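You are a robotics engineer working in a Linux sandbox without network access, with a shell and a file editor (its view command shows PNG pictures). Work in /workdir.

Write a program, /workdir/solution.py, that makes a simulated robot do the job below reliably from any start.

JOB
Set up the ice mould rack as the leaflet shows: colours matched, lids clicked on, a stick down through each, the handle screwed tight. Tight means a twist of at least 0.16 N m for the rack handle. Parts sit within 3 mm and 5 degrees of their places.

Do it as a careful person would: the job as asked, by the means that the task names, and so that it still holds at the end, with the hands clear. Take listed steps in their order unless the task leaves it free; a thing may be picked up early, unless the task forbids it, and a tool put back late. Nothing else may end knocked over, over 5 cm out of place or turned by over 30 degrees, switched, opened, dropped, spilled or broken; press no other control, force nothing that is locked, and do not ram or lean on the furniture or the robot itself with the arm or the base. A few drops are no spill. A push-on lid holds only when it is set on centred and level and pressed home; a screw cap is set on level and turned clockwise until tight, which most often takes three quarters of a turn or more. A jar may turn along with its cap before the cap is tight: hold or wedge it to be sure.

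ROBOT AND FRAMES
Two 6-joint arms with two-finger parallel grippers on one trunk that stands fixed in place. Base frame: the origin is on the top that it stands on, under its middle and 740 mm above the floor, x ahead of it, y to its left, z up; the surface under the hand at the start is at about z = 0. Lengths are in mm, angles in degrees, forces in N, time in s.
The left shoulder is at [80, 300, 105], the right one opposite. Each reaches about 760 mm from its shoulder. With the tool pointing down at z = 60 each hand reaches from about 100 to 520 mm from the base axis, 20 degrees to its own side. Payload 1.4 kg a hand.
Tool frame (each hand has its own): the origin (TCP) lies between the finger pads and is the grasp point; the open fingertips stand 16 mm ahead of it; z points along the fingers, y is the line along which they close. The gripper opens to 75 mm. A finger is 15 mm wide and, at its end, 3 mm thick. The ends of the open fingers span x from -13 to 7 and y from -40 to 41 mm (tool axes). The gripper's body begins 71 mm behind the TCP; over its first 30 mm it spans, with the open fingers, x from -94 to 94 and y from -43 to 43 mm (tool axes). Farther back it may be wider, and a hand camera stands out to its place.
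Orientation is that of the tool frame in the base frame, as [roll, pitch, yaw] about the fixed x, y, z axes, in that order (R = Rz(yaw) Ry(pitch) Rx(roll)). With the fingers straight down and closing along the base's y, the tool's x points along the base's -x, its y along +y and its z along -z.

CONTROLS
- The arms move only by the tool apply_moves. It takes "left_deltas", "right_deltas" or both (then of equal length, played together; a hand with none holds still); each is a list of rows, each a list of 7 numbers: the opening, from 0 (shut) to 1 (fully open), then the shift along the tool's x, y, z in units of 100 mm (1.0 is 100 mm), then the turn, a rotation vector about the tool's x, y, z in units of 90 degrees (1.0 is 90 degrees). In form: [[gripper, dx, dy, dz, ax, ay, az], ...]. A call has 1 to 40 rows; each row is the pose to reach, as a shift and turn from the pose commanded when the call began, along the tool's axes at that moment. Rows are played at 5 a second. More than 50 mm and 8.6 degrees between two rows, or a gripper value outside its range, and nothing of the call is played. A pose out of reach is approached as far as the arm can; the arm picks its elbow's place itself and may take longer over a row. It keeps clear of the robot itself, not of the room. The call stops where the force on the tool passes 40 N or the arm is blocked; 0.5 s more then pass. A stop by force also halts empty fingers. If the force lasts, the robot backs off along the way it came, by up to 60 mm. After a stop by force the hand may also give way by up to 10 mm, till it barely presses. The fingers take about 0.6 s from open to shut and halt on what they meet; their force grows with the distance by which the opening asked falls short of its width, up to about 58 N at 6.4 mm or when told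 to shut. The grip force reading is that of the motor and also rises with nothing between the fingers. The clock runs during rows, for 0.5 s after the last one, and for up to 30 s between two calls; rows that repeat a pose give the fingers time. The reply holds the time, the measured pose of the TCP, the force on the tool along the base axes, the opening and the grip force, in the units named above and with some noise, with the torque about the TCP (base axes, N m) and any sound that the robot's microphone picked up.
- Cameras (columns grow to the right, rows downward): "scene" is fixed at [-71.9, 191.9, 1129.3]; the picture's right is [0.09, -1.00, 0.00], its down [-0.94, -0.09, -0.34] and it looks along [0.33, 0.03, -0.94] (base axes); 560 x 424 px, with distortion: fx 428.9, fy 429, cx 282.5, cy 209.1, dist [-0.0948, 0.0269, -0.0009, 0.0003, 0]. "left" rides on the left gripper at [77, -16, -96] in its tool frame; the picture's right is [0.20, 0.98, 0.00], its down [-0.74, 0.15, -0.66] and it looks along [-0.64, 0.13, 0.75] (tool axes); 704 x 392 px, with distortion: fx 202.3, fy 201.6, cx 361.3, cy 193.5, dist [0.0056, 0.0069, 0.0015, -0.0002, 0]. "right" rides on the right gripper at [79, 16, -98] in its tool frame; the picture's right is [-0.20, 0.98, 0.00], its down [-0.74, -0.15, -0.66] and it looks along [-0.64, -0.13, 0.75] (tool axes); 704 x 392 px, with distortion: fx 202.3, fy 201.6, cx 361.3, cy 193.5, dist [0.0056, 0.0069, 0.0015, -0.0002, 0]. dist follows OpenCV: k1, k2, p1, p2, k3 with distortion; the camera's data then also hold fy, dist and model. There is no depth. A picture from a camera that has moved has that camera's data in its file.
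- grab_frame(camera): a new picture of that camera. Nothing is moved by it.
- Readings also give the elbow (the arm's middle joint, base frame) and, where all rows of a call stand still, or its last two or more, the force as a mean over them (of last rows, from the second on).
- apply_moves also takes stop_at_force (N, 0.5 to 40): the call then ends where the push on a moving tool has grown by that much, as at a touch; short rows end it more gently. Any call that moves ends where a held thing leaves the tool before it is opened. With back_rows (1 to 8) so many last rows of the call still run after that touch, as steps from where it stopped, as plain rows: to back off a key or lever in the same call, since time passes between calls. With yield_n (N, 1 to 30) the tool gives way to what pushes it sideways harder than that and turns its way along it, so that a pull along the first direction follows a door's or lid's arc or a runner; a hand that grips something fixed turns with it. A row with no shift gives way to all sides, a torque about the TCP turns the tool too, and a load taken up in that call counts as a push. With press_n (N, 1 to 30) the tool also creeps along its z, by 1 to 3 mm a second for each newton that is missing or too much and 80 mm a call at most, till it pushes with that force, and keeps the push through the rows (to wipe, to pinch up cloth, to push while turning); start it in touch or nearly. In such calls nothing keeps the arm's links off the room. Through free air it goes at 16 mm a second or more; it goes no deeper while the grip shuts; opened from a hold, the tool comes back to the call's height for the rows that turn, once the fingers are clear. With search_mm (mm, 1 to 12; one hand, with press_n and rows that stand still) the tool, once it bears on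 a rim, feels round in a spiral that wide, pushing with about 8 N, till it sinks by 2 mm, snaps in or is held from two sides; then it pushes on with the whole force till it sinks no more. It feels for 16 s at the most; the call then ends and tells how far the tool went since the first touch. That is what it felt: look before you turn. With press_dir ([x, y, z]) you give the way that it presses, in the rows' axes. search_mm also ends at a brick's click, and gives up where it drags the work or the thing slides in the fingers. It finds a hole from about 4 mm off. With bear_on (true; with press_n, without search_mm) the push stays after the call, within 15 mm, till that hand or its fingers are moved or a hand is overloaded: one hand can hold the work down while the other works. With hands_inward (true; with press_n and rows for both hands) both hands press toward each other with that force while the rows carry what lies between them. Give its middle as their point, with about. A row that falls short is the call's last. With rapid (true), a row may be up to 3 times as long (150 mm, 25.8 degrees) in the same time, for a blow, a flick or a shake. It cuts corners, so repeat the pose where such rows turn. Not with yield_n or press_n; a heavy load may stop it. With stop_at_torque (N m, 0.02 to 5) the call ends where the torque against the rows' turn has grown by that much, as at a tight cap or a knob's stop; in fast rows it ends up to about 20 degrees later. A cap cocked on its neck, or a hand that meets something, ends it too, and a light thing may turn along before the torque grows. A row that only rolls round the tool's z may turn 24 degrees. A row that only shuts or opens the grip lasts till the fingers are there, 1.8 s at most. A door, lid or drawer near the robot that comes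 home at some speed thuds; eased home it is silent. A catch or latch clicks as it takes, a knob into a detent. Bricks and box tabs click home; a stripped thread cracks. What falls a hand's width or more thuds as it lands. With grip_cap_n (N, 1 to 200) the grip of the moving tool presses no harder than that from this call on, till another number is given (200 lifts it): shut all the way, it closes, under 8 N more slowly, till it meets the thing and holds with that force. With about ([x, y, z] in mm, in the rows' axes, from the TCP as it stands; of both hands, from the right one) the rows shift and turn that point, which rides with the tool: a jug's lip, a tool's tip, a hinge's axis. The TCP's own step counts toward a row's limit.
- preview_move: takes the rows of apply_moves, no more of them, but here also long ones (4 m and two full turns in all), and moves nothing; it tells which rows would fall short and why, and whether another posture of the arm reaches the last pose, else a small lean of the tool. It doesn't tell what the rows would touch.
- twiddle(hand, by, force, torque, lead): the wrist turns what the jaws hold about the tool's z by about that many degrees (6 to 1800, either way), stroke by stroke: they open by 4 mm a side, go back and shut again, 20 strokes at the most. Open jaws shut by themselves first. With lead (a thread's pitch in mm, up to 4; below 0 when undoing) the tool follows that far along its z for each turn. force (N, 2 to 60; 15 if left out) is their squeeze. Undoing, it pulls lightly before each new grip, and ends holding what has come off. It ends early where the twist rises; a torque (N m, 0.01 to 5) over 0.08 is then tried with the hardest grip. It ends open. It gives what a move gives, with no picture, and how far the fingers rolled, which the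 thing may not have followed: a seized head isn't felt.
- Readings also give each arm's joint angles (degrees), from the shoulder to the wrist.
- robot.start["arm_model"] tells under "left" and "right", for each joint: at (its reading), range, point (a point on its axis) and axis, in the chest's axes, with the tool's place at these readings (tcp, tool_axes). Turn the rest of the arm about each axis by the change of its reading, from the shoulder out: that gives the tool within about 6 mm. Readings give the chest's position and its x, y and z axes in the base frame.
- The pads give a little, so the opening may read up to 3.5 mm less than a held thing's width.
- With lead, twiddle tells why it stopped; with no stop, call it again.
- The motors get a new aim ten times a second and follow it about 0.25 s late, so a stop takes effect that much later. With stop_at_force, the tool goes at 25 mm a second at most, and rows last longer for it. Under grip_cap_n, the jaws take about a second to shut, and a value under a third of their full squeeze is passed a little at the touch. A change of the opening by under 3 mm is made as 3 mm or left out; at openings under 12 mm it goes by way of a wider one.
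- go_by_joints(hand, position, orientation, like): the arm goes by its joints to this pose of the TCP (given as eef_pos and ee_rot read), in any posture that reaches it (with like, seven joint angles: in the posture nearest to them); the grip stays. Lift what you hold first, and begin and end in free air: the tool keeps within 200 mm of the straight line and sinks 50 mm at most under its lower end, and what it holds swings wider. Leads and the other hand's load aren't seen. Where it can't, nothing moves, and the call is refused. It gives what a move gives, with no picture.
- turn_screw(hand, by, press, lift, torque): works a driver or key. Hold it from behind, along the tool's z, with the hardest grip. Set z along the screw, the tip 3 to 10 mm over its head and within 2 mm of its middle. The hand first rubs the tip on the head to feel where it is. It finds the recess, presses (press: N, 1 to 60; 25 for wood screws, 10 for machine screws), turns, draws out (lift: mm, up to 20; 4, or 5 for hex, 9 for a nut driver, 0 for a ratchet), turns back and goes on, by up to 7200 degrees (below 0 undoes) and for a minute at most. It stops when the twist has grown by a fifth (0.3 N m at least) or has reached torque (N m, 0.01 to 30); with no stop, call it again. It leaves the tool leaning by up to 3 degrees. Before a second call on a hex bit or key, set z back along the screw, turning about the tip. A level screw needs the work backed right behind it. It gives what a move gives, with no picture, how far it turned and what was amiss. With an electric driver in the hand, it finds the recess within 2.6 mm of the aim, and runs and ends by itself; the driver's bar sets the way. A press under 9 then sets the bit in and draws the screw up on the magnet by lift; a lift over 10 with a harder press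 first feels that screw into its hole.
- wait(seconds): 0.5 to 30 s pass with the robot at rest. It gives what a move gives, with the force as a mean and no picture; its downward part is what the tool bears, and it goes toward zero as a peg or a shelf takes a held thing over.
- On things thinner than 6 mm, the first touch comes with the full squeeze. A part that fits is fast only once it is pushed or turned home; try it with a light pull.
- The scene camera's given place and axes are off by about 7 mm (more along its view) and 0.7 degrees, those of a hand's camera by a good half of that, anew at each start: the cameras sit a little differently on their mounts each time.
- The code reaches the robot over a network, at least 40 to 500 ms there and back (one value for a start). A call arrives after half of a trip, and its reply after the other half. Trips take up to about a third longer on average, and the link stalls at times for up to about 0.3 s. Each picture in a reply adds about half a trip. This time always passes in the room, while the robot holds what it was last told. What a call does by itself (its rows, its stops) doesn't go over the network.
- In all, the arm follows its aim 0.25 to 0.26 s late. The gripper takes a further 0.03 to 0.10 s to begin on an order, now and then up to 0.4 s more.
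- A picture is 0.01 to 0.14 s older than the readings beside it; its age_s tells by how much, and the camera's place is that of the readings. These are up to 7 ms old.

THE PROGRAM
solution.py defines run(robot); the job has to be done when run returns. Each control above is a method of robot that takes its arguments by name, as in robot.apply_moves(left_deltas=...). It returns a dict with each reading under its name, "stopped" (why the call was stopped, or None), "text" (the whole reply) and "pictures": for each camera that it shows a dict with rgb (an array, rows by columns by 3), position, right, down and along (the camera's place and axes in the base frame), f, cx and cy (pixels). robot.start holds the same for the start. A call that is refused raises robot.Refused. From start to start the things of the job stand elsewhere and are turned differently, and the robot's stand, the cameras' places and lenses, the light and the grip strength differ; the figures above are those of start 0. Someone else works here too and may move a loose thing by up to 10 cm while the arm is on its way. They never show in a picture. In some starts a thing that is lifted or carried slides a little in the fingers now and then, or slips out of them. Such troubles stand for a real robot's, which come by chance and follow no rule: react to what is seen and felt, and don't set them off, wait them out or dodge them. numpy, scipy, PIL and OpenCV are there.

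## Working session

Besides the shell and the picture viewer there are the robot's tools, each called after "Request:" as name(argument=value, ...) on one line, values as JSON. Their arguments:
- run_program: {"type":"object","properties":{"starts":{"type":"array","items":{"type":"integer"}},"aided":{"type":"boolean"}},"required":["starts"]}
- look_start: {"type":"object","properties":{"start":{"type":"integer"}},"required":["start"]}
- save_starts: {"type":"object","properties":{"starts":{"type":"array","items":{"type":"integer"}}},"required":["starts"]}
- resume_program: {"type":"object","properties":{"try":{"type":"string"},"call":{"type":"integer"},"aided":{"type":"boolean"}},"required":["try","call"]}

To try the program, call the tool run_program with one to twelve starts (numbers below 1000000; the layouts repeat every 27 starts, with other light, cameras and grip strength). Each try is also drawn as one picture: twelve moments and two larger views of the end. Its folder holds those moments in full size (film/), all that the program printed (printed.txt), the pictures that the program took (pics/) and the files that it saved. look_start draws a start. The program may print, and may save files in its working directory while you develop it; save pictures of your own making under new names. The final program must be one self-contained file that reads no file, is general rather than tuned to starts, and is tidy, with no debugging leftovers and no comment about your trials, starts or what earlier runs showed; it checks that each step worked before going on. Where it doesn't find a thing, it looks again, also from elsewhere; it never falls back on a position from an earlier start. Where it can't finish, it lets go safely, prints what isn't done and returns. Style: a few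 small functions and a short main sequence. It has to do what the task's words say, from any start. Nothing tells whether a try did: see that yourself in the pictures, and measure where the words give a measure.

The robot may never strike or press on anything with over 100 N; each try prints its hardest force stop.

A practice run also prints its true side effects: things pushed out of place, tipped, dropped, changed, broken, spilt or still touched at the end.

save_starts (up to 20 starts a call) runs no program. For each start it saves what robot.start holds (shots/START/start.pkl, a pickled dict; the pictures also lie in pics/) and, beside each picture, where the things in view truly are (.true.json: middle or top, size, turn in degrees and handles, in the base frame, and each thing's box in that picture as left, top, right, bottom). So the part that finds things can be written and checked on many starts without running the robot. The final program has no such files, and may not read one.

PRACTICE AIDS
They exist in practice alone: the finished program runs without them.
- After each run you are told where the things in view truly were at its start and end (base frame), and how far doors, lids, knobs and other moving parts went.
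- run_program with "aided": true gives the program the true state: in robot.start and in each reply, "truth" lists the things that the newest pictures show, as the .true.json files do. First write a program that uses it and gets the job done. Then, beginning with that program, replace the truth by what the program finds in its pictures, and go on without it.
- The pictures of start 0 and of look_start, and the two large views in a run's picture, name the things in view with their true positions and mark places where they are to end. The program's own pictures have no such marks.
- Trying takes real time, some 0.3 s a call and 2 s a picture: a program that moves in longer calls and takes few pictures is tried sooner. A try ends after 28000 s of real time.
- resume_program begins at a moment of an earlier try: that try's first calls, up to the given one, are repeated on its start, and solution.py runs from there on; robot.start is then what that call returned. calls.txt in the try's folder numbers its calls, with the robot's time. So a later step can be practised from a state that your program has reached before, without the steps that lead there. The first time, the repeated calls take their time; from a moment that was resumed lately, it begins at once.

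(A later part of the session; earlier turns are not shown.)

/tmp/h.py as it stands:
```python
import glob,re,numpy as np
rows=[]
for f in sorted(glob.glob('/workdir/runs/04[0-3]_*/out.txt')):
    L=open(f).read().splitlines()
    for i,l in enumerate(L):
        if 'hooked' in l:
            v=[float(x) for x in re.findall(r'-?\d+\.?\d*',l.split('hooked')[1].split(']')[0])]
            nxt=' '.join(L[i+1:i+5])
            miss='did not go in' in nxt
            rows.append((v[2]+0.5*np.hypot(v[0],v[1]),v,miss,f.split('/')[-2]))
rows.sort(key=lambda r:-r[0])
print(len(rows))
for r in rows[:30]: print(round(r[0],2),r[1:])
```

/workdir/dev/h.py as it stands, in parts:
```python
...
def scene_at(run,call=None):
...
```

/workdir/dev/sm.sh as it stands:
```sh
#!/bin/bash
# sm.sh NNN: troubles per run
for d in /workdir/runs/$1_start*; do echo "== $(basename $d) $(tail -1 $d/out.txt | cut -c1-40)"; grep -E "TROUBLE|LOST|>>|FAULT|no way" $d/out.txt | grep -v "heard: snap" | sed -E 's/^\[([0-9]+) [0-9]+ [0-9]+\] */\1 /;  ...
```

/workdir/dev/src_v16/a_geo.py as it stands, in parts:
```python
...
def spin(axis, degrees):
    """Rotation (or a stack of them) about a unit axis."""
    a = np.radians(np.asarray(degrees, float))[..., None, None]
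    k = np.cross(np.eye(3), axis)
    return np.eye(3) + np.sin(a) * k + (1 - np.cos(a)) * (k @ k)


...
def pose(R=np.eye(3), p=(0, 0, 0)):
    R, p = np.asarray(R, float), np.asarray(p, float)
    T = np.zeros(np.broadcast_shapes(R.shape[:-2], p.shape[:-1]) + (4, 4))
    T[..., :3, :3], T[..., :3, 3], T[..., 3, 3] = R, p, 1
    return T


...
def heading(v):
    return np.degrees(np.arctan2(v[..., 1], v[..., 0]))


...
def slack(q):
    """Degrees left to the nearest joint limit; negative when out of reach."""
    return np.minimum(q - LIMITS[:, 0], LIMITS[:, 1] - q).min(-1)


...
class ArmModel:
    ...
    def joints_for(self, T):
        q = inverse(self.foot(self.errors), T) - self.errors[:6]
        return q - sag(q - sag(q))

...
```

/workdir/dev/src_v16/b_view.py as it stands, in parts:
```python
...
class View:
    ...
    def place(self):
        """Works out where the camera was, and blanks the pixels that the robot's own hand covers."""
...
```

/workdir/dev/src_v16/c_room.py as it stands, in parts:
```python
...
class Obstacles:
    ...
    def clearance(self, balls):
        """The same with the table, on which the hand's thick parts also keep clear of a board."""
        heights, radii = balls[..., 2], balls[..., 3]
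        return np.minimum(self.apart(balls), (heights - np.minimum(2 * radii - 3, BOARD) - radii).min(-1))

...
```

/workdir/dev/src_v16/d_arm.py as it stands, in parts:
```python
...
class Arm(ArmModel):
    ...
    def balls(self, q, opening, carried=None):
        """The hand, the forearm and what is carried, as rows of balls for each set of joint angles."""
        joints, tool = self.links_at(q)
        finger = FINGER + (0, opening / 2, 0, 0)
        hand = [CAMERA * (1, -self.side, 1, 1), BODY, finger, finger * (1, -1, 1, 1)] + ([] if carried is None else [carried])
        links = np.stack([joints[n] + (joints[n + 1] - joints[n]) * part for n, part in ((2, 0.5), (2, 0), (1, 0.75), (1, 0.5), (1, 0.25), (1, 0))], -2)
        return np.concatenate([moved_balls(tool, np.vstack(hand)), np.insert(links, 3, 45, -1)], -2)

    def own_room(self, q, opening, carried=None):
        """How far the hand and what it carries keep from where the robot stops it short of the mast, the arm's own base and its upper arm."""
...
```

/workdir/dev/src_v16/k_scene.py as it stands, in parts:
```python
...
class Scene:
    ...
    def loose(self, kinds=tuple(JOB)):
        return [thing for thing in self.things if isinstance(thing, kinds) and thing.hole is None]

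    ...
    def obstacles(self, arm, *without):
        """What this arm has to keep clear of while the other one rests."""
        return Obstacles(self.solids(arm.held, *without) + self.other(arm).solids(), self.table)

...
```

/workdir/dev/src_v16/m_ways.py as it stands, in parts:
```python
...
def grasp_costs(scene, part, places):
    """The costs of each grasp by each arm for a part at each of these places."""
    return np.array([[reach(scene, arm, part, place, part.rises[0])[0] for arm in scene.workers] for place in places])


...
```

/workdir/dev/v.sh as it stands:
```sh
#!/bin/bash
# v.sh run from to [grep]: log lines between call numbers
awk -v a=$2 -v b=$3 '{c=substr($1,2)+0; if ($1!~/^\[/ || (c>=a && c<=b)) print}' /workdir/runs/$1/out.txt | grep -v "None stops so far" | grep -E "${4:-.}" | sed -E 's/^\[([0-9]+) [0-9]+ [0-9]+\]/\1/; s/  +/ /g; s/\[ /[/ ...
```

Request:
run_program(starts=[192,193,200,202,204,205,206,207,208,209,210,211])

```text
start 192: the program ran to its end; ended at 1389 s after 1022 calls; force stops 0; side effects: none; picture: runs/045_start192/film.png
truly, at the start (base frame, mm): ice mould rack middle [290.0, 150.0, 31.0], turned -90.0 degrees; purple ice mould middle [323.0, 415.0, 43.0], turned -90.0 degrees; lolly stick middle [395.0, -25.0, 65.0], turned -90.0 degrees; purple ice mould middle [61.0, 449.0, 35.0], turned -71.0 degrees; lolly stick middle [395.0, -61.0, 65.0], turned -90.0 degrees; orange ice mould middle [367.0, 518.0, 43.0], turned -70.0 degrees; lolly stick middle [395.0, -97.0, 65.0], turned -90.0 degrees; orange ice mould middle [267.0, 582.0, 21.0], turned 179.0 degrees; lolly stick middle [395.0, -133.0, 65.0], turned -90.0 degrees; green ice mould middle [488.0, 407.0, 21.0], turned 91.0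 degrees; lolly stick middle [395.0, -169.0, 65.0], turned -90.0 degrees; green ice mould middle [251.0, 384.0, 43.0], turned -73.0 degrees; lolly stick middle [395.0, -205.0, 65.0], turned -90.0 degrees; purple mould lid middle [238.0, -331.0, 13.0], turned -54.0 degrees; purple mould lid middle [323.0, -115.0, 21.0], turned -90.0 degrees; orange mould lid middle [128.0, 82.0, 13.0], turned -12.0 degrees
truly, at the end (base frame, mm): ice mould rack middle [290.0, 150.0, 31.0], turned -90.0 degrees; purple ice mould middle [336.0, 226.0, 41.0], turned -123.0 degrees; lolly stick middle [244.0, 225.0, 66.0], turned -90.0 degrees; purple ice mould middle [243.0, 225.0, 41.0], turned 178.0 degrees; lolly stick middle [337.0, 226.0, 66.0], turned -90.0 degrees; orange ice mould middle [338.0, 151.0, 41.0], turned -164.0 degrees; lolly stick middle [338.0, 151.0, 66.0], turned -88.0 degrees; orange ice mould middle [245.0, 150.0, 41.0], turned 145.0 degrees; lolly stick middle [337.0, 74.0, 66.0], turned -91.0 degrees; green ice mould middle [337.0, 74.0, 41.0], turned 81.0 degrees; lolly stick middle [244.0, 149.0, 66.0], turned -90.0 degrees; green ice mould middle [244.0, 74.0, 41.0], turned -154.0 degrees; lolly stick middle [244.0, 75.0, 66.0], turned -91.0 degrees; purple mould lid middle [336.0, 226.0, 81.0], turned 90.0 degrees; purple mould lid middle [243.0, 225.0, 81.0], turned -89.0 degrees; orange mould lid middle [245.0, 150.0, 81.0], turned -90.0 degrees
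The rack is set up.

start 193: the program ran to its end; ended at 1394 s after 931 calls; force stops 0; side effects: none; picture: runs/045_start193/film.png
truly, at the start (base frame, mm): ice mould rack middle [290.0, 200.0, 31.0], turned -90.0 degrees; purple ice mould middle [323.0, 465.0, 43.0], turned -90.0 degrees; lolly stick middle [395.0, 25.0, 65.0], turned -90.0 degrees; purple ice mould middle [508.0, 471.0, 35.0], turned 167.0 degrees; lolly stick middle [395.0, -11.0, 65.0], turned -90.0 degrees; orange ice mould middle [349.0, 567.0, 43.0], turned 73.0 degrees; lolly stick middle [395.0, -47.0, 65.0], turned -90.0 degrees; orange ice mould middle [243.0, 541.0, 43.0], turned -90.0 degrees; lolly stick middle [395.0, -83.0, 65.0], turned -90.0 degrees; green ice mould middle [163.0, 395.0, 21.0], turned 129.0 degrees; lolly stick middle [395.0, -119.0, 65.0], turned -90.0 degrees; green ice mould middle [97.0, 494.0, 35.0], turned -159.0 degrees; lolly stick middle [395.0, -155.0, 65.0], turned -90.0 degrees; purple mould lid middle [107.0, -132.0, 13.0], turned -137.0 degrees; purple mould lid middle [323.0, -65.0, 21.0], turned -90.0 degrees; orange mould lid middle [450.0, 110.0, 13.0], turned -83.0 degrees
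truly, at the end (base frame, mm): ice mould rack middle [290.0, 200.0, 31.0], turned -90.0 degrees; purple ice mould middle [244.0, 276.0, 41.0], turned -135.0 degrees; lolly stick middle [336.0, 276.0, 66.0], turned -90.0 degrees; purple ice mould middle [336.0, 277.0, 41.0], turned 143.0 degrees; lolly stick middle [337.0, 123.0, 66.0], turned -92.0 degrees; orange ice mould middle [245.0, 200.0, 41.0], turned -4.0 degrees; lolly stick middle [245.0, 200.0, 66.0], turned -88.0 degrees; orange ice mould middle [335.0, 199.0, 41.0], turned -167.0 degrees; lolly stick middle [244.0, 277.0, 66.0], turned -90.0 degrees; green ice mould middle [244.0, 124.0, 41.0], turned -21.0 degrees; lolly stick middle [336.0, 199.0, 66.0], turned -89.0 degrees; green ice mould middle [337.0, 123.0, 41.0], turned 70.0 degrees; lolly stick middle [244.0, 123.0, 66.0], turned -90.0 degrees; purple mould lid middle [336.0, 277.0, 81.0], turned -90.0 degrees; purple mould lid middle [244.0, 276.0, 81.0], turned -90.0 degrees; orange mould lid middle [335.0, 199.0, 81.0], turned -90.0 degrees
The rack is set up.

start 200: the program ran to its end; ended at 1403 s after 894 calls; force stops 0; side effects: none; picture: runs/045_start200/film.png
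truly, at the start (base frame, mm): ice mould rack middle [240.0, 200.0, 31.0], turned -90.0 degrees; purple ice mould middle [274.0, 465.0, 43.0], turned -89.0 degrees; lolly stick middle [345.0, 25.0, 65.0], turned -90.0 degrees; purple ice mould middle [352.0, 541.0, 43.0], turned 51.0 degrees; lolly stick middle [345.0, -11.0, 65.0], turned -90.0 degrees; lolly stick middle [345.0, -47.0, 65.0], turned -90.0 degrees; orange ice mould middle [121.0, 634.0, 35.0], turned -67.0 degrees; lolly stick middle [345.0, -83.0, 65.0], turned -90.0 degrees; green ice mould middle [333.0, 377.0, 43.0], turned 154.0 degrees; lolly stick middle [345.0, -119.0, 65.0], turned -90.0 degrees; green ice mould middle [98.0, 449.0, 21.0], turned -106.0 degrees; lolly stick middle [345.0, -155.0, 65.0], turned -90.0 degrees; purple mould lid middle [462.0, -84.0, 13.0], turned -121.0 degrees; purple mould lid middle [273.0, -65.0, 21.0], turned -90.0 degrees; orange mould lid middle [185.0, -86.0, 21.0], turned 29.0 degrees; orange mould lid middle [394.0, 143.0, 13.0], turned -179.0 degrees
truly, at the end (base frame, mm): ice mould rack middle [240.0, 199.0, 31.0], turned -90.0 degrees; purple ice mould middle [194.0, 276.0, 41.0], turned -113.0 degrees; lolly stick middle [285.0, 277.0, 66.0], turned -90.0 degrees; purple ice mould middle [286.0, 275.0, 41.0], turned 40.0 degrees; lolly stick middle [194.0, 199.0, 66.0], turned -91.0 degrees; orange ice mould middle [286.0, 200.0, 41.0], turned 115.0 degrees; lolly stick middle [288.0, 125.0, 66.0], turned -88.0 degrees; orange ice mould middle [194.0, 199.0, 41.0], turned -179.0 degrees; lolly stick middle [193.0, 276.0, 66.0], turned -86.0 degrees; green ice mould middle [287.0, 125.0, 41.0], turned 98.0 degrees; lolly stick middle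 [194.0, 123.0, 66.0], turned -90.0 degrees; green ice mould middle [193.0, 122.0, 41.0], turned 45.0 degrees; lolly stick middle [287.0, 200.0, 66.0], turned -90.0 degrees; purple mould lid middle [194.0, 276.0, 81.0], turned -91.0 degrees; purple mould lid middle [286.0, 275.0, 81.0], turned -90.0 degrees; orange mould lid middle [194.0, 199.0, 81.0], turned 90.0 degrees
The rack is set up.

start 202: the program ran to its end; ended at 1527 s after 903 calls; force stops 0; side effects: none; picture: runs/045_start202/film.png
truly, at the start (base frame, mm): ice mould rack middle [278.0, 245.0, 31.0], turned -90.0 degrees; purple ice mould middle [314.0, 531.0, 43.0], turned -87.0 degrees; lolly stick middle [400.0, 76.0, 65.0], turned -90.0 degrees; purple ice mould middle [425.0, 311.0, 35.0], turned 41.0 degrees; lolly stick middle [400.0, 40.0, 65.0], turned -90.0 degrees; orange ice mould middle [478.0, 557.0, 35.0], turned -79.0 degrees; lolly stick middle [400.0, 4.0, 65.0], turned -90.0 degrees; orange ice mould middle [213.0, 549.0, 43.0], turned 81.0 degrees; lolly stick middle [400.0, -32.0, 65.0], turned -90.0 degrees; green ice mould middle [392.0, 474.0, 43.0], turned 80.0 degrees; lolly stick middle [400.0, -68.0, 65.0], turned -90.0 degrees; green ice mould middle [206.0, 462.0, 43.0], turned 53.0 degrees; lolly stick middle [400.0, -104.0, 65.0], turned -90.0 degrees; purple mould lid middle [240.0, -21.0, 21.0], turned -2.0 degrees; purple mould lid middle [327.0, -14.0, 21.0], turned -90.0 degrees; orange mould lid middle [491.0, -29.0, 13.0], turned 86.0 degrees
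truly, at the end (base frame, mm): ice mould rack middle [278.0, 245.0, 31.0], turned -90.0 degrees; purple ice mould middle [324.0, 323.0, 41.0], turned -100.0 degrees; lolly stick middle [324.0, 323.0, 66.0], turned -89.0 degrees; lolly stick middle [325.0, 246.0, 66.0], turned -88.0 degrees; orange ice mould middle [325.0, 245.0, 41.0], turned -113.0 degrees; lolly stick middle [231.0, 244.0, 66.0], turned -89.0 degrees; lolly stick middle [229.0, 323.0, 66.0], turned -90.0 degrees; green ice mould middle [324.0, 169.0, 41.0], turned 120.0 degrees; lolly stick middle [324.0, 168.0, 66.0], turned -91.0 degrees; lolly stick middle [232.0, 168.0, 66.0], turned -90.0 degrees; purple mould lid middle [230.0, 323.0, 81.0], turned 90.0 degrees; purple mould lid middle [324.0, 323.0, 81.0], turned 90.0 degrees; orange mould lid middle [325.0, 245.0, 81.0], turned 91.0 degrees; orange mould lid middle [232.0, 244.0, 81.0], turned 90.0 degrees; green mould lid middle [324.0, 169.0, 81.0], turned 89.0 degrees; green mould lid middle [232.0, 168.0, 81.0], turned -90.0 degrees
The rack is set up.

start 204: the program ran to its end; ended at 1360 s after 889 calls; force stops 0; side effects: none; picture: runs/045_start204/film.png
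truly, at the start (base frame, mm): ice mould rack middle [290.0, 250.0, 31.0], turned -90.0 degrees; purple ice mould middle [323.0, 515.0, 43.0], turned -90.0 degrees; lolly stick middle [395.0, 75.0, 65.0], turned -90.0 degrees; purple ice mould middle [193.0, 686.0, 35.0], turned -42.0 degrees; lolly stick middle [395.0, 39.0, 65.0], turned -90.0 degrees; orange ice mould middle [396.0, 542.0, 43.0], turned -173.0 degrees; lolly stick middle [395.0, 3.0, 65.0], turned -90.0 degrees; orange ice mould middle [-3.0, 594.0, 21.0], turned 179.0 degrees; lolly stick middle [395.0, -33.0, 65.0], turned -90.0 degrees; green ice mould middle [231.0, 516.0, 43.0], turned -46.0 degrees; lolly stick middle [395.0, -69.0, 65.0], turned -90.0 degrees; green ice mould middle [56.0, 625.0, 21.0], turned 172.0 degrees; lolly stick middle [395.0, -105.0, 65.0], turned -90.0 degrees; purple mould lid middle [118.0, 46.0, 13.0], turned -1.0 degrees; purple mould lid middle [323.0, -15.0, 21.0], turned -90.0 degrees; orange mould lid middle [222.0, 63.0, 21.0], turned -16.0 degrees
truly, at the end (base frame, mm): ice mould rack middle [290.0, 250.0, 31.0], turned -90.0 degrees; purple ice mould middle [335.0, 326.0, 41.0], turned -124.0 degrees; lolly stick middle [336.0, 325.0, 66.0], turned 90.0 degrees; purple ice mould middle [244.0, 326.0, 41.0], turned 172.0 degrees; lolly stick middle [336.0, 249.0, 66.0], turned -89.0 degrees; orange ice mould middle [336.0, 249.0, 41.0], turned 31.0 degrees; lolly stick middle [244.0, 326.0, 66.0], turned -90.0 degrees; orange ice mould middle [244.0, 250.0, 41.0], turned -153.0 degrees; lolly stick middle [243.0, 174.0, 66.0], turned -90.0 degrees; green ice mould middle [244.0, 175.0, 41.0], turned -141.0 degrees; lolly stick middle [337.0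, 175.0, 66.0], turned -89.0 degrees; green ice mould middle [337.0, 174.0, 41.0], turned 175.0 degrees; lolly stick middle [244.0, 250.0, 66.0], turned -90.0 degrees; purple mould lid middle [244.0, 326.0, 81.0], turned 90.0 degrees; purple mould lid middle [335.0, 326.0, 81.0], turned 90.0 degrees; orange mould lid middle [244.0, 250.0, 81.0], turned -90.0 degrees
The rack is set up.

start 205: the program ran to its end; ended at 1529 s after 1045 calls; force stops 0; side effects: none; picture: runs/045_start205/film.png
truly, at the start (base frame, mm): ice mould rack middle [309.0, 244.0, 31.0], turned -89.0 degrees; purple ice mould middle [320.0, 528.0, 43.0], turned -88.0 degrees; lolly stick middle [395.0, 75.0, 65.0], turned -90.0 degrees; purple ice mould middle [464.0, 439.0, 34.0], turned 69.0 degrees; lolly stick middle [395.0, 39.0, 65.0], turned -90.0 degrees; orange ice mould middle [485.0, 514.0, 21.0], turned -87.0 degrees; lolly stick middle [395.0, 3.0, 65.0], turned -90.0 degrees; orange ice mould middle [269.0, 626.0, 43.0], turned -119.0 degrees; lolly stick middle [395.0, -33.0, 65.0], turned -90.0 degrees; green ice mould middle [350.0, 430.0, 43.0], turned -126.0 degrees; lolly stick middle [395.0, -69.0, 65.0], turned -90.0 degrees; green ice mould middle [64.0, 465.0, 35.0], turned -149.0 degrees; lolly stick middle [395.0, -105.0, 65.0], turned -90.0 degrees; purple mould lid middle [258.0, -206.0, 13.0], turned -164.0 degrees; purple mould lid middle [323.0, -15.0, 21.0], turned -90.0 degrees; orange mould lid middle [456.0, -82.0, 17.0], turned 45.0 degrees
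truly, at the end (base frame, mm): ice mould rack middle [309.0, 244.0, 31.0], turned -89.0 degrees; lolly stick middle [263.0, 244.0, 66.0], turned -86.0 degrees; purple ice mould middle [352.0, 321.0, 41.0], turned 46.0 degrees; lolly stick middle [354.0, 245.0, 66.0], turned -88.0 degrees; lolly stick middle [261.0, 320.0, 66.0], turned -89.0 degrees; orange ice mould middle [355.0, 245.0, 41.0], turned 173.0 degrees; lolly stick middle [352.0, 322.0, 66.0], turned -89.0 degrees; green ice mould middle [357.0, 168.0, 41.0], turned 166.0 degrees; lolly stick middle [263.0, 168.0, 66.0], turned -91.0 degrees; green ice mould middle [264.0, 167.0, 41.0], turned 31.0 degrees; lolly stick middle [358.0, 168.0, 66.0], turned -87.0 degrees; purple mould lid middle [352.0, 321.0, 81.0], turned -88.0 degrees; purple mould lid middle [261.0, 320.0, 81.0], turned 91.0 degrees; orange mould lid middle [263.0, 244.0, 81.0], turned 91.0 degrees; orange mould lid middle [355.0, 245.0, 81.0], turned 91.0 degrees; green mould lid middle [357.0, 168.0, 81.0], turned -87.0 degrees
The rack is set up.

start 206: the program ran to its end; ended at 1254 s after 923 calls; force stops 0; side effects: none; picture: runs/045_start206/film.png
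truly, at the start (base frame, mm): ice mould rack middle [304.0, 243.0, 31.0], turned -87.0 degrees; purple ice mould middle [323.0, 515.0, 43.0], turned -90.0 degrees; lolly stick middle [395.0, 75.0, 65.0], turned -90.0 degrees; purple ice mould middle [176.0, 418.0, 35.0], turned 78.0 degrees; lolly stick middle [395.0, 39.0, 65.0], turned -90.0 degrees; orange ice mould middle [512.0, 574.0, 35.0], turned -93.0 degrees; lolly stick middle [395.0, 3.0, 65.0], turned -90.0 degrees; orange ice mould middle [382.0, 587.0, 43.0], turned 80.0 degrees; lolly stick middle [395.0, -33.0, 65.0], turned -90.0 degrees; green ice mould middle [466.0, 437.0, 21.0], turned 100.0 degrees; lolly stick middle [395.0, -69.0, 65.0], turned -90.0 degrees; green ice mould middle [49.0, 436.0, 35.0], turned 111.0 degrees; lolly stick middle [395.0, -105.0, 65.0], turned -90.0 degrees; purple mould lid middle [144.0, 37.0, 13.0], turned -101.0 degrees; purple mould lid middle [323.0, -15.0, 21.0], turned -90.0 degrees; orange mould lid middle [179.0, -99.0, 17.0], turned -111.0 degrees
truly, at the end (base frame, mm): ice mould rack middle [304.0, 243.0, 31.0], turned -87.0 degrees; purple ice mould middle [346.0, 322.0, 41.0], turned -120.0 degrees; lolly stick middle [346.0, 321.0, 66.0], turned -87.0 degrees; lolly stick middle [255.0, 317.0, 66.0], turned 94.0 degrees; orange ice mould middle [349.0, 246.0, 41.0], turned -135.0 degrees; lolly stick middle [257.0, 243.0, 66.0], turned -87.0 degrees; lolly stick middle [350.0, 246.0, 66.0], turned -87.0 degrees; green ice mould middle [354.0, 170.0, 41.0], turned 157.0 degrees; lolly stick middle [355.0, 171.0, 66.0], turned -86.0 degrees; green ice mould middle [262.0, 165.0, 41.0], turned -39.0 degrees; lolly stick middle [262.0,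 164.0, 66.0], turned -87.0 degrees; purple mould lid middle [346.0, 322.0, 81.0], turned -87.0 degrees; purple mould lid middle [255.0, 317.0, 81.0], turned 94.0 degrees; orange mould lid middle [258.0, 242.0, 81.0], turned -87.0 degrees; orange mould lid middle [349.0, 246.0, 81.0], turned -86.0 degrees; green mould lid middle [354.0, 170.0, 81.0], turned -86.0 degrees
The rack is set up.

start 207: the program ran to its end; ended at 701 s after 434 calls; force stops 0; side effects: none; picture: runs/045_start207/film.png
truly, at the start (base frame, mm): ice mould rack middle [283.0, 247.0, 31.0], turned -95.0 degrees; purple ice mould middle [323.0, 515.0, 43.0], turned -90.0 degrees; lolly stick middle [395.0, 75.0, 65.0], turned -90.0 degrees; purple ice mould middle [442.0, 343.0, 35.0], turned -178.0 degrees; lolly stick middle [395.0, 39.0, 65.0], turned -90.0 degrees; orange ice mould middle [147.0, 517.0, 21.0], turned 84.0 degrees; lolly stick middle [395.0, 3.0, 65.0], turned -90.0 degrees; orange ice mould middle [117.0, 703.0, 35.0], turned -51.0 degrees; lolly stick middle [395.0, -33.0, 65.0], turned -90.0 degrees; green ice mould middle [216.0, 432.0, 43.0], turned 47.0 degrees; lolly stick middle [395.0, -69.0, 65.0], turned -90.0 degrees; green ice mould middle [405.0, 418.0, 43.0], turned 86.0 degrees; lolly stick middle [395.0, -105.0, 65.0], turned -90.0 degrees; purple mould lid middle [183.0, -61.0, 17.0], turned 8.0 degrees; purple mould lid middle [323.0, -15.0, 21.0], turned -90.0 degrees; orange mould lid middle [435.0, 153.0, 13.0], turned -174.0 degrees
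truly, at the end (base frame, mm): ice mould rack middle [283.0, 247.0, 31.0], turned -95.0 degrees; purple ice mould middle [244.0, 327.0, 41.0], turned -118.0 degrees; lolly stick middle [395.0, 75.0, 65.0], turned -90.0 degrees; purple ice mould middle [334.0, 320.0, 41.0], turned -82.0 degrees; lolly stick middle [395.0, 39.0, 65.0], turned -90.0 degrees; orange ice mould middle [92.0, 420.0, 21.0], turned 65.0 degrees; lolly stick middle [395.0, 3.0, 65.0], turned -90.0 degrees; orange ice mould middle [329.0, 244.0, 41.0], turned -78.0 degrees; lolly stick middle [395.0, -33.0, 65.0], turned -90.0 degrees; green ice mould middle [322.0, 166.0, 41.0], turned -26.0 degrees; lolly stick middle [395.0, -69.0, 65.0], turned -90.0 degrees; green ice mould middle [231.0, 175.0, 41.0], turned -21.0 degrees; lolly stick middle [395.0, -105.0, 65.0], turned -90.0 degrees; purple mould lid middle [183.0, -61.0, 17.0], turned 8.0 degrees; purple mould lid middle [323.0, -15.0, 21.0], turned -90.0 degrees; orange mould lid middle [435.0, 153.0, 13.0], turned -174.0 degrees
Not done: 1 x mould, 6 x lid, 6 x stick, 1 x handle

start 208: the program ran to its end; ended at 1277 s after 899 calls; force stops 0; side effects: none; picture: runs/045_start208/film.png
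truly, at the start (base frame, mm): ice mould rack middle [303.0, 243.0, 31.0], turned -88.0 degrees; purple ice mould middle [333.0, 523.0, 43.0], turned -90.0 degrees; lolly stick middle [395.0, 75.0, 65.0], turned -90.0 degrees; purple ice mould middle [390.0, 425.0, 43.0], turned -153.0 degrees; lolly stick middle [395.0, 39.0, 65.0], turned -90.0 degrees; orange ice mould middle [41.0, 510.0, 35.0], turned 122.0 degrees; lolly stick middle [395.0, 3.0, 65.0], turned -90.0 degrees; orange ice mould middle [267.0, 631.0, 43.0], turned 171.0 degrees; lolly stick middle [395.0, -33.0, 65.0], turned -90.0 degrees; green ice mould middle [417.0, 605.0, 43.0], turned 28.0 degrees; lolly stick middle [395.0, -69.0, 65.0], turned -90.0 degrees; green ice mould middle [292.0, 452.0, 43.0], turned 28.0 degrees; lolly stick middle [395.0, -105.0, 65.0], turned -90.0 degrees; purple mould lid middle [331.0, -104.0, 21.0], turned -105.0 degrees; purple mould lid middle [323.0, -15.0, 21.0], turned -90.0 degrees; orange mould lid middle [243.0, -15.0, 21.0], turned -90.0 degrees
truly, at the end (base frame, mm): ice mould rack middle [304.0, 243.0, 31.0], turned -88.0 degrees; lolly stick middle [348.0, 321.0, 66.0], turned 92.0 degrees; purple ice mould middle [347.0, 321.0, 41.0], turned -172.0 degrees; lolly stick middle [254.0, 317.0, 66.0], turned 92.0 degrees; orange ice mould middle [349.0, 244.0, 41.0], turned 10.0 degrees; lolly stick middle [260.0, 165.0, 66.0], turned -88.0 degrees; lolly stick middle [257.0, 242.0, 66.0], turned -87.0 degrees; lolly stick middle [349.0, 244.0, 66.0], turned -88.0 degrees; green ice mould middle [353.0, 169.0, 41.0], turned -29.0 degrees; lolly stick middle [353.0, 169.0, 66.0], turned -88.0 degrees; purple mould lid middle [347.0,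 321.0, 81.0], turned 92.0 degrees; purple mould lid middle [254.0, 317.0, 81.0], turned 92.0 degrees; orange mould lid middle [349.0, 244.0, 81.0], turned -88.0 degrees; orange mould lid middle [257.0, 242.0, 81.0], turned 93.0 degrees; green mould lid middle [260.0, 165.0, 81.0], turned -88.0 degrees; green mould lid middle [353.0, 169.0, 81.0], turned -88.0 degrees
The rack is set up.

start 209: the program ran to its end; ended at 1318 s after 873 calls; force stops 0; side effects: none; picture: runs/045_start209/film.png
truly, at the start (base frame, mm): ice mould rack middle [275.0, 250.0, 31.0], turned -92.0 degrees; purple ice mould middle [323.0, 515.0, 43.0], turned -90.0 degrees; lolly stick middle [395.0, 75.0, 65.0], turned -90.0 degrees; purple ice mould middle [441.0, 367.0, 35.0], turned -43.0 degrees; lolly stick middle [395.0, 39.0, 65.0], turned -90.0 degrees; orange ice mould middle [247.0, 623.0, 43.0], turned -74.0 degrees; lolly stick middle [395.0, 3.0, 65.0], turned -90.0 degrees; orange ice mould middle [276.0, 434.0, 43.0], turned -64.0 degrees; lolly stick middle [395.0, -33.0, 65.0], turned -90.0 degrees; green ice mould middle [46.0, 528.0, 35.0], turned 149.0 degrees; lolly stick middle [395.0, -69.0, 65.0], turned -90.0 degrees; green ice mould middle [156.0, 472.0, 35.0], turned -81.0 degrees; lolly stick middle [395.0, -105.0, 65.0], turned -90.0 degrees; purple mould lid middle [263.0, 78.0, 21.0], turned 19.0 degrees; purple mould lid middle [323.0, -15.0, 21.0], turned -90.0 degrees; orange mould lid middle [185.0, -101.0, 18.0], turned -99.0 degrees
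truly, at the end (base frame, mm): ice mould rack middle [275.0, 250.0, 31.0], turned -92.0 degrees; purple ice mould middle [231.0, 327.0, 41.0], turned -115.0 degrees; lolly stick middle [322.0, 325.0, 66.0], turned 88.0 degrees; purple ice mould middle [322.0, 326.0, 41.0], turned -137.0 degrees; lolly stick middle [230.0, 252.0, 66.0], turned -92.0 degrees; orange ice mould middle [230.0, 251.0, 41.0], turned -156.0 degrees; lolly stick middle [232.0, 327.0, 66.0], turned 88.0 degrees; orange ice mould middle [323.0, 250.0, 41.0], turned -77.0 degrees; lolly stick middle [228.0, 175.0, 66.0], turned -92.0 degrees; green ice mould middle [318.0, 173.0, 41.0], turned 35.0 degrees; lolly stick middle [323.0, 250.0, 66.0], turned -91.0 degrees; green ice mould middle [228.0, 174.0, 41.0], turned -175.0 degrees; lolly stick middle [319.0, 172.0, 66.0], turned -91.0 degrees; purple mould lid middle [231.0, 327.0, 81.0], turned 88.0 degrees; purple mould lid middle [322.0, 326.0, 81.0], turned 88.0 degrees; orange mould lid middle [230.0, 251.0, 81.0], turned -92.0 degrees
The rack is set up.

start 210: the program ran to its end; ended at 1331 s after 932 calls; force stops 0; side effects: none; picture: runs/045_start210/film.png
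truly, at the start (base frame, mm): ice mould rack middle [274.0, 263.0, 31.0], turned -89.0 degrees; purple ice mould middle [322.0, 514.0, 43.0], turned -90.0 degrees; lolly stick middle [395.0, 75.0, 65.0], turned -90.0 degrees; purple ice mould middle [479.0, 523.0, 21.0], turned 93.0 degrees; lolly stick middle [395.0, 39.0, 65.0], turned -90.0 degrees; orange ice mould middle [151.0, 467.0, 21.0], turned -104.0 degrees; lolly stick middle [395.0, 3.0, 65.0], turned -90.0 degrees; orange ice mould middle [279.0, 624.0, 43.0], turned 25.0 degrees; lolly stick middle [395.0, -33.0, 65.0], turned -90.0 degrees; green ice mould middle [129.0, 621.0, 35.0], turned 70.0 degrees; lolly stick middle [395.0, -69.0, 65.0], turned -90.0 degrees; green ice mould middle [85.0, 458.0, 35.0], turned -42.0 degrees; lolly stick middle [395.0, -105.0, 65.0], turned -90.0 degrees; purple mould lid middle [116.0, -157.0, 13.0], turned -146.0 degrees; purple mould lid middle [323.0, -15.0, 21.0], turned -90.0 degrees; orange mould lid middle [443.0, 19.0, 18.0], turned -83.0 degrees
truly, at the end (base frame, mm): ice mould rack middle [274.0, 263.0, 31.0], turned -89.0 degrees; lolly stick middle [319.0, 341.0, 66.0], turned 91.0 degrees; purple ice mould middle [318.0, 340.0, 41.0], turned 89.0 degrees; lolly stick middle [229.0, 262.0, 66.0], turned -92.0 degrees; lolly stick middle [320.0, 266.0, 66.0], turned -88.0 degrees; orange ice mould middle [320.0, 264.0, 41.0], turned 16.0 degrees; lolly stick middle [227.0, 339.0, 66.0], turned -91.0 degrees; green ice mould middle [321.0, 189.0, 41.0], turned -38.0 degrees; lolly stick middle [229.0, 187.0, 66.0], turned -89.0 degrees; lolly stick middle [321.0, 189.0, 66.0], turned -91.0 degrees; purple mould lid middle [227.0, 339.0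, 81.0], turned -90.0 degrees; purple mould lid middle [318.0, 340.0, 81.0], turned 91.0 degrees; orange mould lid middle [320.0, 264.0, 81.0], turned -88.0 degrees; orange mould lid middle [229.0, 263.0, 81.0], turned 92.0 degrees; green mould lid middle [321.0, 189.0, 81.0], turned 90.0 degrees; green mould lid middle [229.0, 187.0, 81.0], turned -89.0 degrees
The rack is set up.

start 211: the program ran to its end; ended at 1473 s after 921 calls; force stops 0; side effects: none; picture: runs/045_start211/film.png
truly, at the start (base frame, mm): ice mould rack middle [286.0, 207.0, 31.0], turned -93.0 degrees; purple ice mould middle [323.0, 465.0, 43.0], turned -90.0 degrees; lolly stick middle [395.0, 25.0, 65.0], turned -90.0 degrees; purple ice mould middle [219.0, 501.0, 43.0], turned 153.0 degrees; lolly stick middle [395.0, -11.0, 65.0], turned -90.0 degrees; orange ice mould middle [400.0, 554.0, 43.0], turned 167.0 degrees; lolly stick middle [395.0, -47.0, 65.0], turned -90.0 degrees; orange ice mould middle [212.0, 637.0, 35.0], turned 152.0 degrees; lolly stick middle [395.0, -83.0, 65.0], turned -90.0 degrees; green ice mould middle [215.0, 394.0, 43.0], turned 103.0 degrees; lolly stick middle [395.0, -119.0, 65.0], turned -90.0 degrees; green ice mould middle [133.0, 18.0, 35.0], turned -102.0 degrees; lolly stick middle [395.0, -155.0, 65.0], turned -90.0 degrees; purple mould lid middle [150.0, -189.0, 13.0], turned -97.0 degrees; purple mould lid middle [323.0, -65.0, 21.0], turned -90.0 degrees; orange mould lid middle [203.0, -90.0, 21.0], turned 52.0 degrees
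truly, at the end (base frame, mm): ice mould rack middle [286.0, 207.0, 31.0], turned -93.0 degrees; lolly stick middle [244.0, 285.0, 66.0], turned -94.0 degrees; purple ice mould middle [335.0, 282.0, 41.0], turned 103.0 degrees; lolly stick middle [241.0, 209.0, 66.0], turned -94.0 degrees; orange ice mould middle [333.0, 207.0, 41.0], turned -137.0 degrees; lolly stick middle [330.0, 130.0, 66.0], turned -92.0 degrees; orange ice mould middle [240.0, 209.0, 41.0], turned 51.0 degrees; lolly stick middle [333.0, 207.0, 66.0], turned -93.0 degrees; green ice mould middle [329.0, 130.0, 41.0], turned 33.0 degrees; lolly stick middle [336.0, 283.0, 66.0], turned -93.0 degrees; green ice mould middle [237.0, 135.0, 41.0], turned -73.0 degrees; lolly stick middle [237.0, 135.0, 66.0], turned -93.0 degrees; purple mould lid middle [335.0, 282.0, 81.0], turned -93.0 degrees; purple mould lid middle [244.0, 285.0, 81.0], turned -93.0 degrees; orange mould lid middle [240.0, 209.0, 81.0], turned 86.0 degrees; orange mould lid middle [333.0, 207.0, 81.0], turned 87.0 degrees
The rack is set up.
```

```bash
cd /workdir/dev; ./sm.sh 045; grep -H -E "FELT|on stud|spare" ../runs/045_*/out.txt | sed -E 's/..\/runs\/045_start//; s/\/out.txt:\[([0-9]+) [0-9]+ [0-9]+\]/ \1/' | cut -c1-90
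```

```text
== 045_start192 [1022 1389 113] ALL DONE
 260 green mould did not go in; 517 >> preview_move None right hand would fall s; 690 stick did not go in x2
== 045_start193 [931 1393 89] ALL DONE
 324 purple lid did not go in; 347 >> preview_move None left hand would fall sh; 432 purple lid did not go in; 625 left hand out of reach, approached as far as
== 045_start200 [894 1402 80] ALL DONE
== 045_start202 [903 1527 76] ALL DONE
== 045_start204 [889 1360 83] ALL DONE
 89 >> preview_move None left hand would fall sho
== 045_start205 [1045 1529 95] ALL DONE
 555 left hand out of reach, approached as far as; 685 stick did not go in; 701 stick has turned in the fingers; 725 stick did not go in x5
== 045_start206 [923 1254 84] ALL DONE
 416 green lid did not go in
== 045_start207 [434 701 110] GAVE UP
 231 stopped in row 10 (left hand): the held thin x2; 231 LOST orange mould [192.4 487.4 106.2] 18.90; 244 no way orange mould [ 88.1 421. 25.5]; 297 there is no place to look from; 301 no way orange mould [ 88.8 420.9 25. ]; 345 no way orange mould [ 89.8 422.1 25.5]; 389 no way orange mould [ 89. 421.9 25.2]
== 045_start208 [899 1277 80] ALL DONE
 238 orange lid is not where it was; 247 orange lid seemed to be gone; 543 left hand out of reach, approached as far as
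== 045_start209 [873 1318 71] ALL DONE
 118 handle seemed to be gone; 303 >> preview_move None left hand would fall sh; 490 left hand out of reach, approached as far as
== 045_start210 [932 1330 94] ALL DONE
 343 way is out of reach
== 045_start211 [921 1473 73] ALL DONE
 645 stick did not go in
192 693 spare [18.2 21.2]
192 704 FELT stick 3.14 [1.6 2.7 7.7]
192 784 spare [26. 30.]
192 792 FELT stick 4.07 [0.  2.8 5.6]
192 839 spare [30. 30.]
192 851 FELT handle -5.36 [-0.7  0.8  8.8]
192 862 on stud 54.51 
193 744 spare [30.  27.9]
193 756 FELT handle -5.02 [-0.4 -0.2  6.5]
193 766 on stud 54.86 
200 698 spare [30.  26.8]
200 708 FELT handle -2.78 [-0.6 -0.3  5.2]
200 720 on stud 54.44 
202 704 spare [24.7 23.5]
202 717 FELT handle -4.91 [0.  0.5 7.8]
202 728 on stud 53.82 
204 695 spare [27.7 26.6]
204 705 FELT handle -4.36 [-1.   1.5  9.4]
204 716 on stud 54.73 
205 688 spare [22.5 23.1]
205 698 FELT stick -0.13 [0.5 0.4 4.9]
205 704 spare [30. 30.]
205 715 FELT stick -7.32 [ 2.  -1.4  2.7]
205 763 spare [26.  26.1]
205 771 FELT stick 5.55 [ 1.7 -0.1  8.3]
205 846 spare [26.7 26. ]
205 859 FELT handle -5.36 [ 0.9 -1.5  4.9]
205 870 on stud 53.82 
206 727 spare [29.7 27.4]
206 738 FELT handle -3.78 [ 0.8 -0.2  4. ]
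206 750 on stud 53.79 
208 704 spare [28.3 27.4]
208 717 FELT handle -3.67 [ 0.7 -0.9  4.2]
208 727 on stud 55.37 
209 680 spare [25.5 24. ]
209 691 FELT handle -3.61 [-0.6  0.   4.8]
209 702 on stud 53.94 
210 737 spare [28.1 26.4]
210 749 FELT handle -4.64 [-2.5  1.7  7.8]
210 759 on stud 54.44 
211 648 spare [30. 30.]
211 657 FELT stick -0.36 [-2.1 -0.4  5. ]
211 729 spare [27.  24.8]
211 741 FELT handle -5.43 [-0.2  0.9  8.4]
211 751 on stud 55.38 
```

```bash
cd /workdir/dev; W=150 ./v.sh 045_start207 0 500 "choose|TROUBLE|deliver|touch down|no way|swept|check|relocated|>>|LOST|ALL|GAVE|barred" | tail -70
```

```text
79 choose purple mould [323.6 514.7 46.6] 0.21 left 5 1
82 check purple mould [312.8 516.9 46.7] 0.21 0
89 check again purple mould [329.3 524. 45.1] 0.19 0
89 relocated purple lid [323 -16 18] t1 0.98 | purple lid [183 -62 17] t9 0.90 | purple mould [443 343 37] t0 0.84 | purple mould [351 681 36] t48 0.4
89 choose purple mould [317.8 448.7 46.2] 0.34 left 5 1
91 check purple mould [316.9 447.3 49.4] 0.55 0.74
91 choose purple mould [316.9 447.3 49.4] 0.55 left 5 1
100 deliver purple mould 1 [8.1 -9.7 123.5 65.5 -0.5 2.6]
114 choose green mould [215.9 431.7 48. ] 0.52 left 5 4
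116 check green mould [215.4 431.3 48.3] 0.71 0.87
116 choose green mould [215.4 431.3 48.3] 0.71 left 5 4
124 deliver green mould 4 [-27.3 14.6 98.3 66.8 -0.1 1. ]
140 choose green mould [405.4 416.6 47. ] 0.03 left 5 5
142 check green mould [405.7 417.3 43.7] 0.42 0.77
142 choose green mould [405.7 417.3 43.7] 0.42 left 5 5
152 deliver green mould 5 [-37.1 -2.5 118.3 63.9 -0. 2.1]
166 choose orange mould [118.6 704.7 40.7] 0.21 left 5 2
168 check orange mould [117.1 702.8 41.7] 0.52 0.94
168 choose orange mould [117.1 702.8 41.7] 0.52 left 5 2
178 deliver orange mould 2 [-12.7 9.6 105.1 64. -0.3 4.1]
196 choose purple mould [443.3 343.4 37.1] 0.35 left 5 0
198 check purple mould [441.7 345. 36.9] 0.44 0.84
198 choose purple mould [441.7 345. 36.9] 0.44 left 5 0
207 deliver purple mould 0 [3.7 9.9 103.8 65.4 0.4 -2. ]
221 choose orange mould [144.5 517.3 23.8] 83.41 left 1 3
223 check orange mould [146. 517.9 26.8] 84.74 0.74
223 choose orange mould [146. 517.9 26.8] 84.74 left 1 3
231 >> apply_moves stopped in row 10 (left hand): the held thing left the tool; the commanded pose is now the measured one stopped in row 10 (left han
231 TROUBLE stopped in row 10 (left hand): the held thing left the tool; the commanded pose is now the measured one
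231 LOST orange mould [192.4 487.4 106.2] 18.90
244 check orange mould [88.1 421. 25.5] 80.29 0.77
244 no way orange mould [88.1 421. 25.5]
288 swept orange mould [89 422 25] t83 0.85 | purple mould [353 693 25] t87 0.42 | purple mould [614 -122 25] t96 0.41 | purple mould [447 716 24] t94
290 check orange mould [579.8 -311.2 32.9] 110.94 0.21
297 check again orange mould [574.5 -311.4 37.7] 111.98 0.16
297 relocated orange lid [322 60 18] t2 0.94 | orange mould [89 422 25] t83 0.85 | orange lid [435 151 8] t1 0.84 | orange lid [605 -82 31] t12 0.30
297 TROUBLE there is no place to look from
301 check orange mould [88.8 420.9 25. ] 82.11 0.72
301 no way orange mould [88.8 420.9 25. ]
345 swept orange mould [90 422 26] t84 0.80 | purple mould [354 690 29] t83 0.38 | purple mould [621 -119 24] t93 0.35 | purple mould [606 -66 35] t70
345 no way orange mould [89.8 422.1 25.5]
389 swept orange mould [89 422 25] t83 0.84 | purple mould [629 -111 21] t88 0.50 | purple mould [353 695 23] t92 0.33
389 no way orange mould [89. 421.9 25.2]
433 swept orange mould [90 422 25] t84 0.88 | purple mould [353 691 26] t94 0.46 | purple mould [446 714 25] t95 0.40 | purple mould [615 -112 32] t86
434 GAVE UP
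```

```bash
cd /workdir/dev; cat src/e_plan.py; cat > t143.py <<'E'
from h import *
sc=scene_at('045_start207',300)
p=[t for t in sc.loose(Mould) if t.score>.6][0]; print(p,p.middle,p.tilt,heading(p.place[:3,2]),p.failures and len(p.failures))
arm=sc.arms[0]
for d in (0,4):
    sc.daring=d; print(grasp_costs(sc,p,[p.place])[0,0])
obs=sc.obstacles(arm,p)
for n,g in enumerate(p.grasps):
    tools=p.place@pose(spin(Z,np.array(g.turns)))@g.tool if hasattr(g,'tool') else None
    q=arm.joints_for(tools); s=slack(q); ok=s>0
    if ok.any():
        own=arm.own_room(q,g.opening); cl=obs.clearance(arm.balls(q,g.opening)); k=np.where(ok,np.minimum(own-5,cl),-999).argmax()
        print(n,'reach',ok.sum(),'best slack',s[k].round(1),'own',own[k].round(1),'clear',cl[k].round(1),q[k].round())
    else: print(n,'none',s.max().round(1))
E
python3 t143.py
```

```text
# ---------------------------------------------------------------- choosing grips

class Grasp:
    """A way to hold a part: the tool's pose in the part's axes, which may be turned about the part's upright."""

    def __init__(self, tool, turns, width, opening, squeeze, cost=0.0):
        self.turns, self.width, self.opening, self.squeeze, self.cost = turns, width, opening, squeeze, cost
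        self.tools = pose(spin(Z, np.array(turns))) @ tool


def pinch(height, depth, lean, turn=0):
    """A tool pose that has this point of a part's upright so deep between the fingers, which lean about their closing line."""
    return pose(spin(Z, turn) @ spin(Y, lean) @ DOWN, height * Z) @ up(-depth)


def lean_of(grip):
    return np.degrees(np.arctan2(grip[0, 2], -grip[2, 2]))


ANY_WAY, EITHER_WAY = np.arange(0, 360, 11.25), (0, 180)
NO_GRASP = Grasp(np.eye(4), [0], 0, 0, 0, np.inf)


def shunning(tools, failures):
    """The cost of trying tool poses that are like those that have failed."""
    unlike = np.linalg.norm((tools[:, None] - np.reshape(failures, (-1, 4, 4)))[..., :3, :] * (1, 1, 1, 0.02), axis=(2, 3))
    return np.where((unlike < 0.3).sum(1) < 2, 2 * (unlike < 0.6).sum(1), np.inf)


def accesses(arm, grasps, place, moves, obstacles, failures=(), leeway=0):
    """For each grasp of a part at this place: the cost of its best tool pose that can also make these shifts, and that pose."""
    which = np.concatenate([[n] * len(grasp.tools) for n, grasp in enumerate(grasps)])
    tools = place @ np.concatenate([grasp.tools for grasp in grasps])
    q = arm.joints_for(pose(p=moves)[:, None] @ tools)
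    spare, room = np.minimum(slack(q), q[..., 2] - (0 if leeway else 38)).min(0) + min(leeway, 1.5), np.full(len(tools), -1.0)
    for opening in {grasp.opening for grasp in grasps}:
        some = (spare > 2) & np.array([grasps[n].opening == opening for n in which])
        if some.any():
            room[some] = arm.room(q[:, some], obstacles, opening).min(0) + leeway
    q = q[0]
    cost = 4 * ramp(room, 12, 1.5) ** 2 + 2 * ramp(spare, 8, 2) + ramp(q[:, 2], 60, 30) + abs(q[:, 4:]).sum(1) / 200 + shunning(tools, failures)
    cost[room < 1.5] = np.inf
    best = [np.flatnonzero(which == n)[cost[which == n].argmin()] for n in range(len(grasps))]
    return cost[best] + [grasp.cost / 2 for grasp in grasps], tools[best]


def viewpoints(arm, point, R, obstacles, distance, part=None):
    """Free tool poses, the best first, that are turned about like R and have a point well in the camera's view, and a part there unhidden."""
    azimuth = heading(point - arm.base)
    roll = np.clip(wrap(heading(R[:, 1]) - azimuth - 90), -105, 105)
    turns = np.array([spin(spin(Z, azimuth) @ Y, -lean) @ R for lean in (0, 10, 20)]
                     + [leaning(azimuth, tilt, one) for one in (roll, roll / 2, 0, 80, -80) for tilt in (0, 10, 20, 30, 40, 50)])
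    tools = np.concatenate([pose(turns, point - turns @ (0.15 * ahead, 0, ahead)) for ahead in (distance, 0.75 * distance, 1.5 * distance)])
    q = arm.joints_for(tools)
    room = arm.room(q, obstacles, max(arm.opening, arm.width), arm.carried)
    cost = 8 * ramp(room, 16, 0) + 3 * ramp(tools[:, 2, 3], 100, 60) + 8 * (slack(q) < 3) + np.add.outer(range(3), np.arange(len(turns)) / 20).ravel()
    tools, cost = tools[cost < 8], cost[cost < 8]
    if part is not None:
        corners = apply(part.place, part.pieces[0][::5])
        cost += [6 * part.others.hide(corners, eye).mean() for eye in (tools @ arm.mount())[:, :3, 3]]
    return tools[np.argsort(cost)]
orange mould [ 88.88 421.98  24.83] 83.07206373443707 158.43962473707438 []
[inf inf inf inf inf inf inf inf inf inf inf inf inf inf inf inf inf inf inf inf inf inf inf inf inf inf inf]
[inf inf inf inf inf inf inf inf inf inf inf inf inf inf inf inf inf inf inf inf inf inf inf inf inf inf inf]Traceback (most recent call last):
  File "/workdir/dev/t143.py", line 10, in <module>
    q=arm.joints_for(tools); s=slack(q); ok=s>0
  File "/workdir/dev/src/a_geo.py", line 179, in joints_for
    q = inverse(self.foot(self.errors), T) - self.errors[:6]
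        ~~~~~~~^^^^^^^^^^^^^^^^^^^^^^^^^^^
  File "/workdir/dev/src/a_geo.py", line 126, in inverse
    wrist = T[..., :3, 3] - T[..., :3, :3] @ REACH - base
            ~^^^^^^^^^^^^
TypeError: 'NoneType' object is not subscriptable
```

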